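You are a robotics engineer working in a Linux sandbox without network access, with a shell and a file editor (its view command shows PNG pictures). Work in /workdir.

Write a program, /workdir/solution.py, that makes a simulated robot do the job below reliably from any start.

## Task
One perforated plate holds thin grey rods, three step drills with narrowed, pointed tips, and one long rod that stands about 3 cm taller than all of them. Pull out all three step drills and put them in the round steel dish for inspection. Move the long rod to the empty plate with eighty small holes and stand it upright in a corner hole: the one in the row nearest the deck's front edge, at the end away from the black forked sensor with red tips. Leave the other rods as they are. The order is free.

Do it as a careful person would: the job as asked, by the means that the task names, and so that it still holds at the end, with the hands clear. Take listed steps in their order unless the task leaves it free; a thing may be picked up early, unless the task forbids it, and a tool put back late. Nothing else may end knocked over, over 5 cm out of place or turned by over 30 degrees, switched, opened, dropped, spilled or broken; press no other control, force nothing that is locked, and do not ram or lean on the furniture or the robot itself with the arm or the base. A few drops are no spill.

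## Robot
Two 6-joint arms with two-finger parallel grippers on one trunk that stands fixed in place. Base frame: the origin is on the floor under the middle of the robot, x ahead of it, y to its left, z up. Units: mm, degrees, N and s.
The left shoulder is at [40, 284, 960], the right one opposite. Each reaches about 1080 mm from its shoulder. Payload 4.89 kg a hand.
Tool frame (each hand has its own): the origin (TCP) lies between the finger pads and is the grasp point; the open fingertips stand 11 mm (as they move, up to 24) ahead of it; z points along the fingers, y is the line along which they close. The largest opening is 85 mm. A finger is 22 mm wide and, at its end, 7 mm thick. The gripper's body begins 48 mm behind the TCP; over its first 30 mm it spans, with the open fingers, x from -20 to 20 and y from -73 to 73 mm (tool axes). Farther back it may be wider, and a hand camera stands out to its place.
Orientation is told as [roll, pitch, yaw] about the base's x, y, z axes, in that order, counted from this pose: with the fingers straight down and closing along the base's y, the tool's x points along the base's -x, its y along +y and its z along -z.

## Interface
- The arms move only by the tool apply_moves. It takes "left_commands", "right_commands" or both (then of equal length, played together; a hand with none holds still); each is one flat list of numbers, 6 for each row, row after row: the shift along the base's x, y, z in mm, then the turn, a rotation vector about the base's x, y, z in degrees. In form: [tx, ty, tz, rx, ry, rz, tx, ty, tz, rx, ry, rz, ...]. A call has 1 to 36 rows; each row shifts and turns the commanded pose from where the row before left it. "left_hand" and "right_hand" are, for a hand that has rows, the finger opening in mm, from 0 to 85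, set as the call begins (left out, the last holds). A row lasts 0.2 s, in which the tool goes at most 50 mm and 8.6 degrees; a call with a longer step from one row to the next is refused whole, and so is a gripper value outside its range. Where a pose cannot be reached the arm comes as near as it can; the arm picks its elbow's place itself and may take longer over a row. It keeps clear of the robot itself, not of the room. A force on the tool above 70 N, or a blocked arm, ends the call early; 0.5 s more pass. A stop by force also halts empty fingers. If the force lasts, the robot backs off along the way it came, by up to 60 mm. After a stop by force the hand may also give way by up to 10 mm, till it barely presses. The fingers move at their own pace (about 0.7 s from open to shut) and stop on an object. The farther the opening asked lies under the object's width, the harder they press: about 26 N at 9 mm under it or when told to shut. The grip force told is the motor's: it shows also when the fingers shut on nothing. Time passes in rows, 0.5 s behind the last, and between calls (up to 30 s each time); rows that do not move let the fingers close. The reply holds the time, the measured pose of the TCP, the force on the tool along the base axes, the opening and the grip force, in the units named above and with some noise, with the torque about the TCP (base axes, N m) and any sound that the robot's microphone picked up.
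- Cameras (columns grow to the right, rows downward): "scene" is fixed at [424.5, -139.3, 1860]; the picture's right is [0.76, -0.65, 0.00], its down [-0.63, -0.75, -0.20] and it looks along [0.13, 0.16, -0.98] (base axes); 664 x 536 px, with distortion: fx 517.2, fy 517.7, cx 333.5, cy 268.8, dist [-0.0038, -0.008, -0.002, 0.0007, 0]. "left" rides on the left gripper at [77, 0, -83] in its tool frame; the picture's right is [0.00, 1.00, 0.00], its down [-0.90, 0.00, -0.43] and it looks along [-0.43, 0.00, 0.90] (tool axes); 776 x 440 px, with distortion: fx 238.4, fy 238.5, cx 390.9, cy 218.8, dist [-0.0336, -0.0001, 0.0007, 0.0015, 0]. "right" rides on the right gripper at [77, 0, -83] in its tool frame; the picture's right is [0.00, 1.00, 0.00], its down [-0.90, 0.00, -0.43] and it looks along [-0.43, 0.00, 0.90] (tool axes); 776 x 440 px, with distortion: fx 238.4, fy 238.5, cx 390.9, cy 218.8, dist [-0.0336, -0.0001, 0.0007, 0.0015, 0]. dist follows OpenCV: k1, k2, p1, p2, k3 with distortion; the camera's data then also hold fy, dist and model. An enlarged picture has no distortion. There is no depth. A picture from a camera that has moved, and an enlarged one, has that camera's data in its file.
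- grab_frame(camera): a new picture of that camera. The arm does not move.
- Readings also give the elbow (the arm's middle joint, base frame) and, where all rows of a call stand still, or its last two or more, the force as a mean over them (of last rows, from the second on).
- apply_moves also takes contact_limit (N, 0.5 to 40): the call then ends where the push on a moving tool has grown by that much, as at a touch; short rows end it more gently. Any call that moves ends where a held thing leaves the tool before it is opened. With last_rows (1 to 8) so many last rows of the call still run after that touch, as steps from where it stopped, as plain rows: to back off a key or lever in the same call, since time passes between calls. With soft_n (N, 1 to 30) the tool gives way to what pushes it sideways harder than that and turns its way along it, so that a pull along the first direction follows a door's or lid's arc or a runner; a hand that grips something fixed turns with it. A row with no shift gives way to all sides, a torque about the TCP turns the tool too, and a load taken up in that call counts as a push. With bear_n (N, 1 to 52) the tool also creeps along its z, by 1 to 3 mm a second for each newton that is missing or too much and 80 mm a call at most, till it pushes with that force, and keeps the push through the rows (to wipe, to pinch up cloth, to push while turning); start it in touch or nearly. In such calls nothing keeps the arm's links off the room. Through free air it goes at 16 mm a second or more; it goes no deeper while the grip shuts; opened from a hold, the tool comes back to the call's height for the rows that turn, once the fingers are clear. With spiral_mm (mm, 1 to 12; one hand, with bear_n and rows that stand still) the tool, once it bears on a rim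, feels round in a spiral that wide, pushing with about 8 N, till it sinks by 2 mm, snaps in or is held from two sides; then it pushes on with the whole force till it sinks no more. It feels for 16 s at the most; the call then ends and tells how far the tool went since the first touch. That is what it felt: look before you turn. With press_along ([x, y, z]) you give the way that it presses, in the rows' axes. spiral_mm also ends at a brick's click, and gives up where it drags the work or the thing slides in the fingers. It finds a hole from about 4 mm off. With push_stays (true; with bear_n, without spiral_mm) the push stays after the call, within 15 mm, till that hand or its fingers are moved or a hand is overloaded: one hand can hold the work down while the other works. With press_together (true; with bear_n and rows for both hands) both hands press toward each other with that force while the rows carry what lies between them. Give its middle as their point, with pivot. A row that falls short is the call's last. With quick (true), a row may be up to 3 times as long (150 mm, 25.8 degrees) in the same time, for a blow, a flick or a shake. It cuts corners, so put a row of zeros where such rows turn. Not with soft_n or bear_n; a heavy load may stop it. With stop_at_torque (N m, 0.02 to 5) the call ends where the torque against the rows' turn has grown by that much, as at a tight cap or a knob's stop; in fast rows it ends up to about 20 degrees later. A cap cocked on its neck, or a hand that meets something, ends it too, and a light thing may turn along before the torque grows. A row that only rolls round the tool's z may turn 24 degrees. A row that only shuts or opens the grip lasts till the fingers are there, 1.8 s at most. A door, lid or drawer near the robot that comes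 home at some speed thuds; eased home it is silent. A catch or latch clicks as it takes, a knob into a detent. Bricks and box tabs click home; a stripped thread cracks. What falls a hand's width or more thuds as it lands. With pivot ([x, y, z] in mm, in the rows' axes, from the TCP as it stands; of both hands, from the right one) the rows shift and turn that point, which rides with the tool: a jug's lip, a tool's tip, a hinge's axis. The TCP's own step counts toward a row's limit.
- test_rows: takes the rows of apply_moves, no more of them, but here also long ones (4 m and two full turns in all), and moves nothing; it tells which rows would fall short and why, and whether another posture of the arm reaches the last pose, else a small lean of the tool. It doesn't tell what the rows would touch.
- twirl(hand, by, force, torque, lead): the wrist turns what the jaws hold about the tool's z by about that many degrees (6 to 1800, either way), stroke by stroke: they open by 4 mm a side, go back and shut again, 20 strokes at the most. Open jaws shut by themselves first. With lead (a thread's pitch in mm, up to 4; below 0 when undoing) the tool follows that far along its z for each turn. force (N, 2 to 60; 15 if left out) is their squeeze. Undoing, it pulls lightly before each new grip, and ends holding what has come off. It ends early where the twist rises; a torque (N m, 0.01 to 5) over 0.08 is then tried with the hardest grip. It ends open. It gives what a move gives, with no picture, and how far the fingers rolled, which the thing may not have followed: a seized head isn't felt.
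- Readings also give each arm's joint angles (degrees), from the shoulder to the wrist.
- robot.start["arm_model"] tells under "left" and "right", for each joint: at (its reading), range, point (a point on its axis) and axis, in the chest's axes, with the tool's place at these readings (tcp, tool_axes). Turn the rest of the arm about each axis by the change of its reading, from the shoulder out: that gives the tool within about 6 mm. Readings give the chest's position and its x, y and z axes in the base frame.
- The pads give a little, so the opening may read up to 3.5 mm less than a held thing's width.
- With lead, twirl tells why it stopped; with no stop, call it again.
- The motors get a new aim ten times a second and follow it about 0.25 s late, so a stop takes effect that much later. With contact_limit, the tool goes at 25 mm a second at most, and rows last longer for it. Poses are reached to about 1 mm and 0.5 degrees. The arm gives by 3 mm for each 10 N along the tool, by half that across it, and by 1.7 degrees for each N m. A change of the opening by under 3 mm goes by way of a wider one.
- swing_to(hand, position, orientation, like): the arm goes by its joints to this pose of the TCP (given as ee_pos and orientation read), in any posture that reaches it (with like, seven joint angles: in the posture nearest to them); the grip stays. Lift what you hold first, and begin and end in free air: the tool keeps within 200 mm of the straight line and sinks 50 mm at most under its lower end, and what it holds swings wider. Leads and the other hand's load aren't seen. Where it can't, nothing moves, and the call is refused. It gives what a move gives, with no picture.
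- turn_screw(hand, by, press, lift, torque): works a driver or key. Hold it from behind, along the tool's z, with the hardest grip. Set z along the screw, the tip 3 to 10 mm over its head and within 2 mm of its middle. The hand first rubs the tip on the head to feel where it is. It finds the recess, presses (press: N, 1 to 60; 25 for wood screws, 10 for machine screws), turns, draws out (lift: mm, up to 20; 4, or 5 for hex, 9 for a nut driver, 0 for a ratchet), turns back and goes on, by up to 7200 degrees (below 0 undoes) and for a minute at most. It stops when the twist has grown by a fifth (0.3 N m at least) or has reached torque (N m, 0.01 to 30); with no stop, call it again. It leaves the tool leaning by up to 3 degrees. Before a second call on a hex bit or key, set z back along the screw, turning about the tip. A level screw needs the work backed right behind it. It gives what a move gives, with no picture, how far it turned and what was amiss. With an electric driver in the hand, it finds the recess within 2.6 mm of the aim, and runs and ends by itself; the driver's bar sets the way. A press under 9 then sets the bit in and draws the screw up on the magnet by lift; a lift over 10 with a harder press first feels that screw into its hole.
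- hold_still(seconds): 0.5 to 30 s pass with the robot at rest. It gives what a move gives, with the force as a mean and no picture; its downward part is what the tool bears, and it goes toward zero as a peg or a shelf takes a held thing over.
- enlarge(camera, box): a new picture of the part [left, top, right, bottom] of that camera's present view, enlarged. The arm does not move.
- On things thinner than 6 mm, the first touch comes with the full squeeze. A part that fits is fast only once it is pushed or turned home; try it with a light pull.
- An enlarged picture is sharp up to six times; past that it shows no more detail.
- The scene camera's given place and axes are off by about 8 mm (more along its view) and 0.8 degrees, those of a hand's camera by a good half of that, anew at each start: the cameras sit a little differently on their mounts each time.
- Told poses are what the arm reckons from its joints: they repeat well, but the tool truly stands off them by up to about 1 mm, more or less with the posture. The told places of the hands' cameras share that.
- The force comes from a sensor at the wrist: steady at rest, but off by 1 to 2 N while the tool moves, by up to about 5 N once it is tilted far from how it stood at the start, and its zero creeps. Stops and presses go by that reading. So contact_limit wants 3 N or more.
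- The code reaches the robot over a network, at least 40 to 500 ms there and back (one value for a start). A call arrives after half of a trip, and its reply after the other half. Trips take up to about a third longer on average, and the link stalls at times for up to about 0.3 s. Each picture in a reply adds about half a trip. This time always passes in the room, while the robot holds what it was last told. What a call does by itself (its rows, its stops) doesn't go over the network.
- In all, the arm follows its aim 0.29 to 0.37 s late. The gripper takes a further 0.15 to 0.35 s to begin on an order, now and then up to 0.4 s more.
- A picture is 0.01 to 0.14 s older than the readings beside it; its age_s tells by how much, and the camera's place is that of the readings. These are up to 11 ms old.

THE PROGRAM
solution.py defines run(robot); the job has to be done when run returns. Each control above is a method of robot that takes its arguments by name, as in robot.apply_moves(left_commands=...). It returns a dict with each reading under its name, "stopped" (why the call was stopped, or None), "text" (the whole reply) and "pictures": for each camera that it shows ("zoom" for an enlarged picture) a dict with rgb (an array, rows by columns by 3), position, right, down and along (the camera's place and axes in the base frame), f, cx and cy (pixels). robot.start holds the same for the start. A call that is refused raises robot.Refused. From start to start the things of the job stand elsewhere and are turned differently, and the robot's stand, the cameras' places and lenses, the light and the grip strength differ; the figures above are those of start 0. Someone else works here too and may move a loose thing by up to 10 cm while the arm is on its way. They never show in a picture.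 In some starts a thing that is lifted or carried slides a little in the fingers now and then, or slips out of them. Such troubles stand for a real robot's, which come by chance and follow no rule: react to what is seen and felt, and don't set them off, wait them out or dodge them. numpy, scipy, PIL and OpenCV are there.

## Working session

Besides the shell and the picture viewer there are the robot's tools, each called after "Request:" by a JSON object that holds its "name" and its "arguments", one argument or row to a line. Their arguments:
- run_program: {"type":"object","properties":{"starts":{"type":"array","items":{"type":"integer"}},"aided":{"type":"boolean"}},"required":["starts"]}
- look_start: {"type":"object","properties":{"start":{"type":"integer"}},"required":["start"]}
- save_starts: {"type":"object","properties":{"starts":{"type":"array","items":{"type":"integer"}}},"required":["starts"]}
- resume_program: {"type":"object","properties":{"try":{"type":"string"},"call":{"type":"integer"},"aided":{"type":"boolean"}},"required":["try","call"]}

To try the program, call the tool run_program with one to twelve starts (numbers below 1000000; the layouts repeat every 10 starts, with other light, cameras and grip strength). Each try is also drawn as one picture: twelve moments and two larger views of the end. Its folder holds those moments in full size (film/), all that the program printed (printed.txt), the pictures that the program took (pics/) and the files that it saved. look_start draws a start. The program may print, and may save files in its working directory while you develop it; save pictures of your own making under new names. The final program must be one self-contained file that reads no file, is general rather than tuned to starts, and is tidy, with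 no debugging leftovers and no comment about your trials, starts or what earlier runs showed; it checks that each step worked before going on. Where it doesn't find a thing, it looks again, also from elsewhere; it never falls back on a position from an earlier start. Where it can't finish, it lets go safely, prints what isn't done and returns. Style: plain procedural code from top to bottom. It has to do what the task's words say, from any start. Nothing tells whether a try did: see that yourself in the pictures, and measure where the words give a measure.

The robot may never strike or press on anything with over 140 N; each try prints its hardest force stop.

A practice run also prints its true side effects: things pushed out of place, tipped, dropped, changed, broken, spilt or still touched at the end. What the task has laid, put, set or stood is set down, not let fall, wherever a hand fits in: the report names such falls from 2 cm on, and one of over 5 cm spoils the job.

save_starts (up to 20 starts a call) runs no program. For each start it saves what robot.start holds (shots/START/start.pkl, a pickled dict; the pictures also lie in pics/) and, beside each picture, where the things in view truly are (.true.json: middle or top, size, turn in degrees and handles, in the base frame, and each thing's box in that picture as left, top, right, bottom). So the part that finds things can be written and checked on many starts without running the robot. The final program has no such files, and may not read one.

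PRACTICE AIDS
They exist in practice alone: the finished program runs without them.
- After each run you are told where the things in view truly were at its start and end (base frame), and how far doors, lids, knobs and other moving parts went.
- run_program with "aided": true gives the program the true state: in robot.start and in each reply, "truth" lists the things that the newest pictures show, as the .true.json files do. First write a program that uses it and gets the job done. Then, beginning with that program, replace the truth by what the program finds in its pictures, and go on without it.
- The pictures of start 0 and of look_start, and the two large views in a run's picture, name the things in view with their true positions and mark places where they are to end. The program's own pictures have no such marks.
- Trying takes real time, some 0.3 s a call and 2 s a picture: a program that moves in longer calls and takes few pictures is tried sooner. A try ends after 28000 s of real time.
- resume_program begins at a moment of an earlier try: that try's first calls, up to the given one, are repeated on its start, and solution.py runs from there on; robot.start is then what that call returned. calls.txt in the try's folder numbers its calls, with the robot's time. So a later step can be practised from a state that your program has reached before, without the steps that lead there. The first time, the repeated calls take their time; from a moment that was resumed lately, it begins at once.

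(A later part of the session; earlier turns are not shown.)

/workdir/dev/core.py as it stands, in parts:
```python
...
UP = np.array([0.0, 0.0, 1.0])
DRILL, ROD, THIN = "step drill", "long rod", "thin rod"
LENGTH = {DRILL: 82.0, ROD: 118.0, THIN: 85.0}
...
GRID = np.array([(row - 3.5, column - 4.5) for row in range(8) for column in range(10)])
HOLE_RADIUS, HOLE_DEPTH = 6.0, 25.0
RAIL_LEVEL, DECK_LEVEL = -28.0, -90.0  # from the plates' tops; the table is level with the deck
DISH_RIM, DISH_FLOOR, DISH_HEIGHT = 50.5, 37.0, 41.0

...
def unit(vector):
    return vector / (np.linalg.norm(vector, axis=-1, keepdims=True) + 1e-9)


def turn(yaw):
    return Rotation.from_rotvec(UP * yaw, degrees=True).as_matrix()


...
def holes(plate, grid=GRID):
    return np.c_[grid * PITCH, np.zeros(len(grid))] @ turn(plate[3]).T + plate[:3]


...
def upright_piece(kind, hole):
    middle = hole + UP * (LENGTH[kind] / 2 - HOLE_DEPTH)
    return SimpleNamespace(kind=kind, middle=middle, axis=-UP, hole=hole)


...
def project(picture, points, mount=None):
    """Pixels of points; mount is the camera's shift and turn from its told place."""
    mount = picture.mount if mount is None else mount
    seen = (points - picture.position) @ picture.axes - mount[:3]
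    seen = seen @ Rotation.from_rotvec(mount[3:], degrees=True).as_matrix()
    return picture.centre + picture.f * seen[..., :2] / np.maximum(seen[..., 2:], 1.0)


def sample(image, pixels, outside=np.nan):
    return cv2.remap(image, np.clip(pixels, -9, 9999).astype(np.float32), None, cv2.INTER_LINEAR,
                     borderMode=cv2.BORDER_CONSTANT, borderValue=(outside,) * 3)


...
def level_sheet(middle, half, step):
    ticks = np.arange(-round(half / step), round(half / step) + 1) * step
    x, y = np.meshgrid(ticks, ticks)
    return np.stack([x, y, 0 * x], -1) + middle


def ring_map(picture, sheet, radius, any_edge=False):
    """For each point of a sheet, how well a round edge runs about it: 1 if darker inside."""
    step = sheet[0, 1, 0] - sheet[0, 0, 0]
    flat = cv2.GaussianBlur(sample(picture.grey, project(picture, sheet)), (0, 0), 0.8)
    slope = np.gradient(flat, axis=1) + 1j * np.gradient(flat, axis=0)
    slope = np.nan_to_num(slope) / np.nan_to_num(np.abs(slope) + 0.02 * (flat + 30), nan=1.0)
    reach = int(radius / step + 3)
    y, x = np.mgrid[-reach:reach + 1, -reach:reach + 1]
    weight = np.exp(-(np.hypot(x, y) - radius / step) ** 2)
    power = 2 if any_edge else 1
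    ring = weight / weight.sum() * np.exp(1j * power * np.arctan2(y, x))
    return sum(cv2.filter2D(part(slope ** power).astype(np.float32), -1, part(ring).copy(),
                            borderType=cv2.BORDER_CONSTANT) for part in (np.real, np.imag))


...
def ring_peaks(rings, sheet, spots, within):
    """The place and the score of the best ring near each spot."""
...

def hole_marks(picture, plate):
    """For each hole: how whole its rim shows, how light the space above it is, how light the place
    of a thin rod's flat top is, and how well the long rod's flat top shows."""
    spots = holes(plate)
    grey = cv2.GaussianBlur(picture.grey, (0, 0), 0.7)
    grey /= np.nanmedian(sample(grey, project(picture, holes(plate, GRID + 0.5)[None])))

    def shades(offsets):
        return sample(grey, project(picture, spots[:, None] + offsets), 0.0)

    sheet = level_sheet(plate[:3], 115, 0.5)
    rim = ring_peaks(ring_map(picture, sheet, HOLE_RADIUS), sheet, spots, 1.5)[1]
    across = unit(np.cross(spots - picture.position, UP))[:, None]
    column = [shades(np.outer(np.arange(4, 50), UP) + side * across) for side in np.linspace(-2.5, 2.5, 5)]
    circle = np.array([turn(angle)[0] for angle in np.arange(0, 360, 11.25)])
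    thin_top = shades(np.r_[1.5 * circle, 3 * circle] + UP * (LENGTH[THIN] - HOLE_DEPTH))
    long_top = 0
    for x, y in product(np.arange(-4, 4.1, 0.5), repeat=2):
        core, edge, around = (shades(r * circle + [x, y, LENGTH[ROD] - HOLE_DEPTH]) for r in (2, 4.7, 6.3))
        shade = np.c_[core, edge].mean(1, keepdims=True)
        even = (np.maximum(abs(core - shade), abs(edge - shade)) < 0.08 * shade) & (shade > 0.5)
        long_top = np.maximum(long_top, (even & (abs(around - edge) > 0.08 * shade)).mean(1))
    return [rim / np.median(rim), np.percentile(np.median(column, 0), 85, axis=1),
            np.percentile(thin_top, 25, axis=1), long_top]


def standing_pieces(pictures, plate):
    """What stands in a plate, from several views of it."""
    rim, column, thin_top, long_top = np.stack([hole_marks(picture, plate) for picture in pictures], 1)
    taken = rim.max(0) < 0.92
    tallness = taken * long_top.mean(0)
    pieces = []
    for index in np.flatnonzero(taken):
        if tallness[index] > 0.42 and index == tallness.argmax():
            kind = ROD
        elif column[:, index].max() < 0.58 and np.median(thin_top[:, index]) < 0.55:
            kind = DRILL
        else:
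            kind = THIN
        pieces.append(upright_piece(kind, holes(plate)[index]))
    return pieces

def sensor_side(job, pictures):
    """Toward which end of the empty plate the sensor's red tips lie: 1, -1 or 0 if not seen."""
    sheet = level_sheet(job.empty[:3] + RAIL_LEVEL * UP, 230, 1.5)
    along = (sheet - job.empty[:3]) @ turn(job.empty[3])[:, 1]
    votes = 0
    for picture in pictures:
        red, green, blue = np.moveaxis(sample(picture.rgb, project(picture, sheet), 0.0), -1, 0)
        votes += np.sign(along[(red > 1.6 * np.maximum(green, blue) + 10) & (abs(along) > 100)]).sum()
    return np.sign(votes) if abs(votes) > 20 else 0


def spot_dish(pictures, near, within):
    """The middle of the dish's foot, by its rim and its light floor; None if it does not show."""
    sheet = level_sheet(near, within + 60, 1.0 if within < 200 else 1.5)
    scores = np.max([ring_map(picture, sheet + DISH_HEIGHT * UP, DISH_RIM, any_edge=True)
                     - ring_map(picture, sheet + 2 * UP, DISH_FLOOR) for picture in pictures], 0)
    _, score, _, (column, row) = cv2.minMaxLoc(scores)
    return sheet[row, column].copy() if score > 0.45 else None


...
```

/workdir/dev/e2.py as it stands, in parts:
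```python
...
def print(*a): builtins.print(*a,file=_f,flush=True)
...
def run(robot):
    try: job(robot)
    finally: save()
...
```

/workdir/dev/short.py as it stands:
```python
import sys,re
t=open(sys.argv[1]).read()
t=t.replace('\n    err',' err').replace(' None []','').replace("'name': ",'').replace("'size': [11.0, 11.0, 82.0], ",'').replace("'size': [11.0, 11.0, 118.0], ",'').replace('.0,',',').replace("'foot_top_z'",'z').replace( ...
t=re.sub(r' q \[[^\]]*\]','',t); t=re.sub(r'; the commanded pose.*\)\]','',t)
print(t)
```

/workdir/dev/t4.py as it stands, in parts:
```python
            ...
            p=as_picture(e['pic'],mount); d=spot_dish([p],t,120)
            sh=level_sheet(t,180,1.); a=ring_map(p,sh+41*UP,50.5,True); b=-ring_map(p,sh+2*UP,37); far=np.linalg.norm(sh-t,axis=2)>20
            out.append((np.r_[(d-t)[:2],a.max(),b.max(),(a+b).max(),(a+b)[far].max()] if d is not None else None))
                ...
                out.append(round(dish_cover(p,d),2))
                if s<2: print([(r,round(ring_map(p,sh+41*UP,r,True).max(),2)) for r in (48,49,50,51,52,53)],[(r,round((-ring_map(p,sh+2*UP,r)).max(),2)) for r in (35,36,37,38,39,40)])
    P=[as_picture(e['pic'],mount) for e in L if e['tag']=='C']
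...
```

View /tmp/m.png

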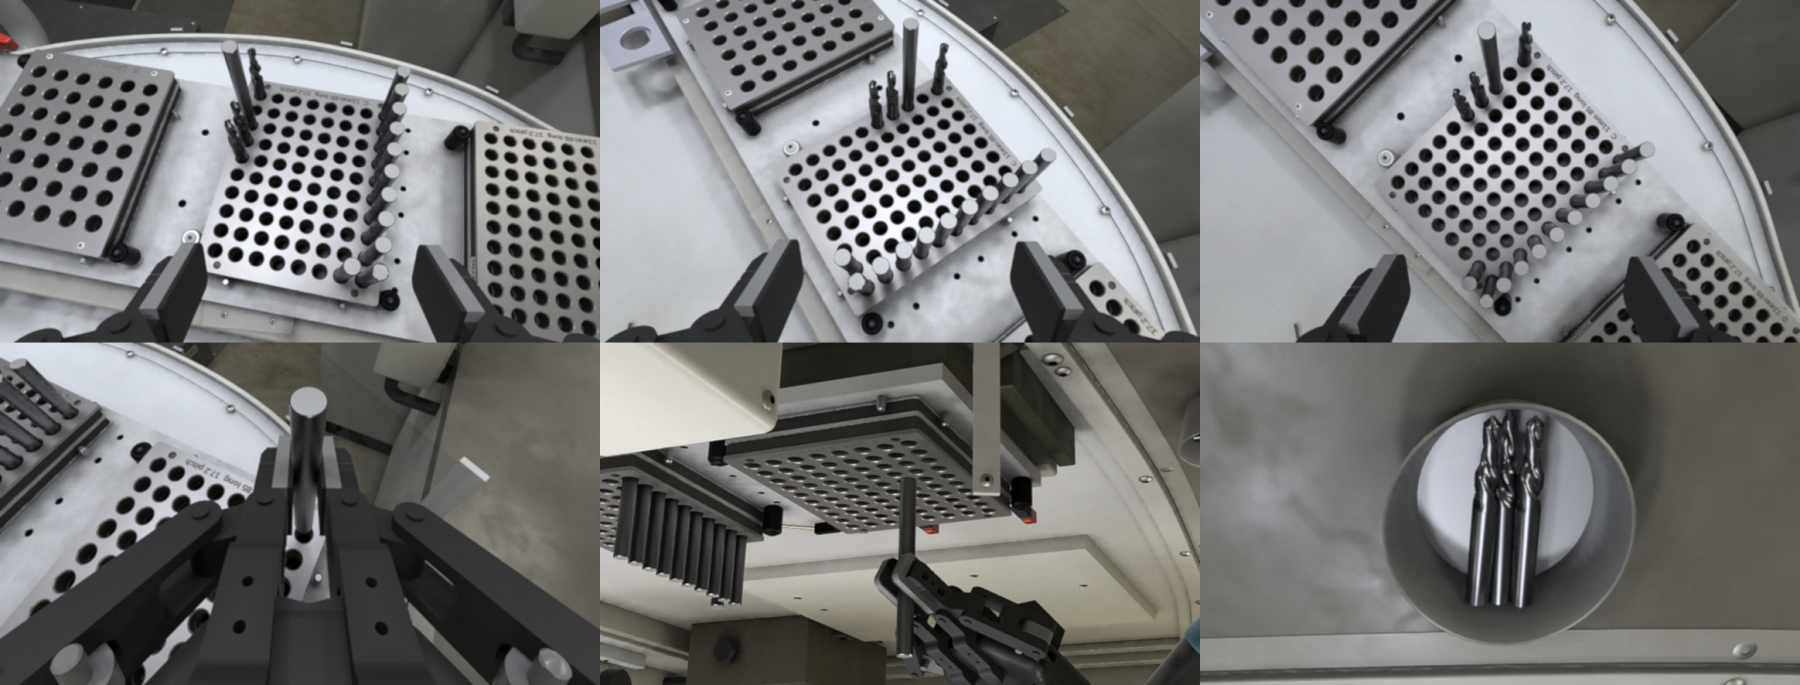

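```bash
cd /workdir && for s in 0 1 2 3 4 5 6 7 8 9; do echo == $s; python dev/short.py runs/004_start$s/log.txt | grep -E "gap (7\.|0\.|-0|6\.|8\.|9\.)" | cut -c1-230 | head -14; done
```

```text
== 0
== 1
== 2
== 3
== 4
pull t 28.9 [954.3, 5.5, 956.2] [-1, 70, 106.3] F [-2.5, 2.3, -3.5] T [-0.39, -0.25, 0.31] gap 7.2 29.6 err near step [-37.9   0.4  31. ] tilt 0 dish [[311, -33, 820.0]] err [ 0.2 -0.7  0. ] [ 0.1 -0.3  0.2]
back t 30.3 [953.5, 6.2, 951.8] [-0.5, 70.3, 106.2] F [-1.8, 2, -1.7] T [-0.34, -0.25, 0.27] gap 7.2 30.0 stopped in row 4 (left hand): the force on the tool changed by as much as was asked err near step [-37.8   0.2  30.4] tilt 0
== 5
move t 39.4 [311.5, -27.6, 999.8] [0.1, -20.1, 0.2] F [0, 0.2, -0.2] T [-0.03, 0.01, 0.0] gap 0.0 20.1 None [(heard, thud)] err near step [-35.4  33.8 219.4] tilt 90 dish [[311, -28, 820.0]] err [ 0.5  0.4 -0.2] [ 0.1 -0.1  0.2]
move t 40.8 [311.6, -27.9, 1000.1] [0, -19.9, 0.3] F [-0.1, -0.2, -0.3] T [0.03, -0.03, 0.02] gap 0.0 20.6 stopped in row 1 (left hand): the held thing left the tool err near step [-36.   34.3 219.5] tilt 90 dish [[311, -28, 820.0
== 6
== 7
pull t 88.6 [954.6, -36.4, 1045.1] [-0.2, 61.8, 114.8] F [-2.8, 0.3, 1.0] T [0.11, -0.1, 0.33] gap 0.0 22.2 stopped in row 4 (left hand): the held thing left the tool err near long [-102.8    0.3   64.6] tilt 0 dish [[468, 22, 820
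move t 91.2 [609.2, -64.3, 1044.9] [-0.5, 62, 114.8] F [-2.7, -0.2, 0.7] T [0.1, -0.1, 0.33] gap 0.0 22.6 err near step [-267.1   84.4  -21.9] tilt 106 dish [[468, 22, 820.0]] err [-1.1 -0.3  0.2] [ 0.1 -0.2  0.2]
move t 94.3 [650.4, 200.2, 1080.7] [0.3, 30.1, 60.2] F [-2.8, 0.2, 0.0] T [-0.01, -0.35, 0.14] gap 0.0 22.1 err near step [ 72.5  68.9 344.9] tilt 106 dish [[468, 22, 820.0]] err [0.4 0.2 0.7] [0.  0.3 0. ]
close t 100.8 [954.2, -61.4, 989.5] [-8.5, 66.3, 106.8] F [-2.6, 0.5, 4.4] T [0.07, -0.15, 0.38] gap 0.0 0.1 stopped in row 3 (left hand): the force on the tool passed its limit at 81 N (the readings are from after the stop) err n
pull t 102.7 [950, -62.9, 988.5] [-5.5, 66, 109.7] F [2.4, -2, 55.2] T [0.86, -0.38, 0.29] gap 7.6 2.9 None [(stops so far, 2, the hardest at 91 N)] err near long [-65.3 -10.8  12.9] tilt 3 dish [[468, 22, 820.0]] err [-1.1  1.3 3
back t 103.8 [951.9, -63, 989.2] [-3, 64.9, 112.1] F [-3.4, 0.4, 6.5] T [0.17, -0.14, 0.39] gap 6.4 0.0 stopped in row 3 (left hand): the force on the tool changed by as much as was asked err near long [-65.9 -10.2  13.7] tilt 2 d
== 8
== 9
```

```bash
cd /workdir && python - <<'E'
import re,subprocess
for s,a,b in((4,24,46),(5,24,41),(7,80,89)):
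    t=subprocess.run(['python','dev/short.py',f'runs/004_start{s}/log.txt'],capture_output=True,text=True).stdout
    print('==',s)
    for l in t.splitlines():
        m=re.match(r'(\w+) t ([\d.]+) (\[.*?\]).*gap (\S+) .*near \w+ (\[.*?\]) tilt (\S+)',l)
        if m and a<float(m[2])<b: print(*m.groups())
E
```

```text
== 4
move 25.2 [954, 5.9, 920.1] 24.4 [-7.5 -0.1 20.5] 0
close 26.9 [954.1, 5.9, 920.0] 10.8 [-7.5 -0.2 20.4] 0
pull 28.9 [954.3, 5.5, 956.2] 7.2 [-37.9   0.4  31. ] 0
back 30.3 [953.5, 6.2, 951.8] 7.2 [-37.8   0.2  30.4] 0
move 32.3 [953.6, 6.1, 951.9] 24.0 [-37.6  -0.1  30.7] 0
back 34.4 [954.4, 6.4, 920.7] 24.0 [-8.5  1.1 19.8] 0
close 36.1 [954.7, 6.2, 919.7] 10.8 [-7.4  0.3 19.6] 0
pull 38.3 [953.8, 5.8, 955.6] 10.8 [-7.1  0.7 20. ] 0
pull 39.8 [953.7, 6.2, 1026.1] 10.8 [-7.   0.4 19.3] 0
move 42.4 [700.5, 227.1, 999.7] 10.8 [-9.9 -0.  20.1] 30
move 45.5 [309.6, -34, 998.9] 10.8 [-10.2   0.   19.7] 91
== 5
move 24.8 [954.1, -43.4, 1029.9] 24.0 [-82.1  11.2  83.2] 0
move 27.4 [953.9, -44.8, 920.8] 24.0 [-8.5 -0.5 20.1] 0
close 29.2 [954.3, -43.5, 920.6] 10.8 [-7.9  0.4 21.1] 0
pull 31.4 [954.4, -43.8, 955.4] 10.8 [-7.8  0.3 20.7] 0
pull 33.2 [953.8, -43.9, 1025.2] 10.8 [-8.5 -0.2 21.1] 0
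move 36.0 [700.4, 176.1, 1000.5] 10.8 [-8.7  0.1 20.8] 30
move 39.4 [311.5, -27.6, 999.8] 0.0 [-35.4  33.8 219.4] 90
move 40.8 [311.6, -27.9, 1000.1] 0.0 [-36.   34.3 219.5] 90
== 7
move 80.1 [954.4, -36, 1029.3] 24.1 [-88.7  -0.1  57.5] 0
move 83.1 [953.9, -35.7, 940.2] 24.1 [-10.   -0.1  15.8] 0
close 84.8 [954.6, -35.8, 940.4] 10.9 [-10.2  -0.6  15.9] 0
pull 86.7 [953.6, -35.9, 974.6] 10.9 [-27.   -0.5  24.9] 0
pull 88.6 [954.6, -36.4, 1045.1] 0.0 [-102.8    0.3   64.6] 0
```

```bash
cd /workdir/dev && cp core.py core_old.py && python - <<'E'
s=open('core.py').read()
def rep(a,b):
    global s
    assert s.count(a)==1,(s.count(a),a)
    s=s.replace(a,b)
rep("50.5, 37.0, 41.0","50.5, 40.5, 41.0")
rep("""    slope = np.nan_to_num(slope) / np.nan_to_num(np.abs(slope) + 0.02 * (flat + 30), nan=1.0)
""","""    slope = np.nan_to_num(slope * (np.abs(slope) + 0.02 * (flat + 30)) ** -1)
""")
a=s.index("def hole_marks"); b=s.index("def sensor_side")
s=s[:a]+'''def hole_marks(picture, plate):
    """For each hole: how whole its rim shows, how light the space above it is, and how well a
    flat top shows at the height of a thin rod and of the long rod."""
    spots = holes(plate)
    circle = np.array([turn(angle)[0] for angle in np.arange(0, 360, 11.25)])
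    grey = cv2.GaussianBlur(picture.grey, (0, 0), 0.7)
    grey /= np.nanmedian(sample(grey, project(picture, holes(plate, GRID + 0.5)[None])))

    def shades(offsets):
        return sample(grey, project(picture, spots[:, None] + offsets), 0.0)

    def flat_top(offset):
        core, edge, around = (shades(radius * circle + offset) for radius in (2, 4.7, 6.3))
        shade = np.c_[core, edge].mean(1, keepdims=True)
        even = (np.maximum(abs(core - shade), abs(edge - shade)) < 0.08 * shade) & (shade > 0.5)
        return (even & (abs(around - edge) > 0.08 * shade)).mean(1)

    sheet = level_sheet(plate[:3], 115, 0.5)
    rim = ring_peaks(ring_map(picture, sheet, HOLE_RADIUS), sheet, spots, 1.5)[1]
    across = unit(np.cross(spots - picture.position, UP))[:, None]
    column = [shades(np.outer(np.arange(4, 50), UP) + side * across) for side in np.linspace(-2.5, 2.5, 5)]
    marks = [rim / np.median(rim), np.percentile(np.median(column, 0), 85, axis=1)]
    for kind, lean in ((THIN, 2), (ROD, 4)):
        leans = product(np.arange(-lean, lean + 0.1, 0.5), repeat=2)
        marks.append(np.max([flat_top([x, y, LENGTH[kind] - HOLE_DEPTH]) for x, y in leans], 0))
    return marks


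def standing_pieces(pictures, plate):
    """What stands in a plate, from several views of it. Drills are dark and have no flat top."""
    rim, column, thin_top, long_top = np.stack([hole_marks(picture, plate) for picture in pictures], 1)
    taken = rim.max(0) < 0.93
    tallness = taken * long_top.mean(0)
    pieces = []
    for index in np.flatnonzero(taken):
        if tallness[index] > 0.45 and index == tallness.argmax():
            kind = ROD
        elif column[:, index].max() < 0.58 and np.median(thin_top[:, index]) < 0.45:
            kind = DRILL
        else:
            kind = THIN
        pieces.append(upright_piece(kind, holes(plate)[index]))
    return pieces


'''+s[b:]
rep("if score > 0.45 else None","if score > 0.6 else None")
open('core.py','w').write(s)
E
sed -i 's/sh+2\*UP,37/sh+2*UP,40.5/; s/(35,36,37,38,39,40)/(39,40,40.5,41,42,43)/' t4.py && python t4.py 2>&1 | head -20; cat t3.py
```

```text
[(48, 0.41), (49, 0.45), (50, 0.55), (51, 0.56), (52, 0.46), (53, 0.35)] [(39, 0.62), (40, 0.71), (40.5, 0.74), (41, 0.73), (42, 0.59), (43, 0.52)]
0 1.0 [-2.    0.    0.37  0.68  1.05  0.4 ] [-1.    0.    0.58  0.74  1.3   0.27] 0.48
[(48, 0.41), (49, 0.46), (50, 0.55), (51, 0.58), (52, 0.5), (53, 0.36)] [(39, 0.64), (40, 0.73), (40.5, 0.75), (41, 0.73), (42, 0.59), (43, 0.55)]
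1 1.0 [-2.    1.    0.37  0.72  1.08  0.39] [-2.    0.    0.58  0.75  1.3   0.26] 0.5
2 1.0 [-2.    1.    0.42  0.63  1.04  0.41] [-2.    0.    0.62  0.66  1.25  0.32] 0.48
3 1.0 [1.   0.   0.39 0.65 1.04 0.37] [0.   0.   0.57 0.72 1.26 0.21] 0.52
4 1.0 [0.   0.   0.36 0.63 0.97 0.34] [-1.    0.    0.56  0.71  1.25  0.35] 0.51
5 1.0
6 1.0 [-2.    0.    0.45  0.49  0.9   0.33] [-1.    1.    0.62  0.49  1.07  0.22] 0.47
7 1.0 [-2.    0.    0.44  0.69  1.12  0.43] [-2.    1.    0.61  0.74  1.32  0.33] 0.35
8 1.0 [-1.    1.    0.36  0.66  1.01  0.35] [-1.    1.    0.56  0.72  1.25  0.22] 0.5
9 1.0 [-1.   -1.    0.38  0.66  1.04  0.28] [-1.   -1.    0.57  0.75  1.3   0.23] 0.48
empty [0.97 0.76 0.   0.  ] [1.03 1.24 0.28 0.34]
thin [0.36 0.82 0.19 0.02] [0.89 1.08 0.97 0.34]
long [0.74 0.25 0.   0.75] [0.82 0.28 0.   0.86]
drill [0.73 0.22 0.03 0.  ] [0.83 0.37 0.22 0.31]
[954. -44. 920. -73.  70.] [  8.  78.   0.  31. 157.  31. 143.] 0 True
[953. -61. 920. -78.  70.] [  8.  81.   0.  22. 147.  28. 137.] 0 True
[953. -61. 920. -78.  60.] [  9.  76.   0.  24. 133.  36. 128.] 0 True
[953. -61. 920. -35.  70.] [ 17.  70.   0.  49. 189.  73. 174.] 0 False
from v2 import *; from ld import *
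import pickle
pics=pickle.load(open('allpics.pkl','rb'))
use=[p for p in pics if p['tag'][2] in('survey','D','C','held','stood')]
for p in use: p['g']=np.log(p['rgb'].astype(np.float32).mean(2)+20)
def height(x,y,half=9):
    out=[]
    zs=np.arange(-100,60,2)
    for z in zs:
        G=[]
        for p in use:
            a=sample(p['g'],project(p,sheet_at([x,y,z],half,1.0)))
            if np.isnan(a).any(): continue
            g=np.array(np.gradient(cv2.GaussianBlur(a,(0,0),1))).ravel(); G.append(g/(np.linalg.norm(g)+.05))
        out.append(np.linalg.norm(np.mean(G,0)) if len(G)>4 else 0)
    return zs[np.argmax(out)],round(max(out),2)
for n,x,y in [('rail hole',130,45),('sensor label',0,131),('red tip',28,183),('red tip2',-68,183),('post',-85,87),('post2',88,-84),('handle',-130,-45),('handle2',-128,120),('side strip',218,115),('strip edge',120,128),('rim screws',-150,0),('rim screw',-158,270),('rim2',-178,270),('rail corner',-97,-108),('deck screw',88,-185),('rim right',270,-225),('jaw',170,290),('sheet corner',-25,375),('sheet hole',85,455),('bracket',550,145),('plateB',400,66),('table edge',-415,0),('robot base',-470,0)]:
    print(n,x,y,*height(x,y),end=' | ')
# guard post top, from two pictures
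g=lambda *t:[p for p in pics if p['tag']==t]
a=g(4,'left','hover')[0]; b=g(4,'right','hover')[0]; k=2328/1500
obs=[(a,np.array([402*k,(408-285.4)*k])),(b,np.array([(812-500)*k,(398-285.4)*k]))]
r=least_squares(lambda P:np.concatenate([project(p,P)-px for p,px in obs]),[-140,-130,50]); print('post top',r.x,r.fun)
# gripper outline in the tool's plane
cal=pickle.load(open('cal004.pkl','rb')); L=load('004_start8'); ims=[]
e=[e for e in L if e['tag']=='hover' and e['name']=='right'][0]; p=prep(e,g(8,'right','hover')[0]['mount'])
def tp(e): return np.array(e['S']['left_ee_pos']),Rotation.from_euler('xyz',e['S']['left_orientation'],degrees=True).as_matrix()@np.diag([-1.,1,-1])
def show(p,e,ax,off):
    P,R=tp(e); a,z=np.meshgrid(np.arange(-80,80,.25),np.arange(50,-80,-.25)); q=np.zeros(a.shape+(3,)); q[...,ax]=a; q[...,1-ax]=off; q[...,2]=z
    im=(255*(sample(p['rgb'],project(p,q@R.T+P),0)/255)**.6).astype(np.uint8)
    for u in range(-80,80,10):
        for v in range(-80,50,10): cv2.drawMarker(im,((u+80)*4,(50-v)*4),(255,0,0) if u*v else (0,255,0),0,3)
    return im
ims.append(show(p,e,0,0))
e=[e for e in L if e['tag']=='hover' and e['name']=='left'][0]; ims.append(show(prep(e,cal[8][0]),e,1,11))
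sheet(ims,2)
```

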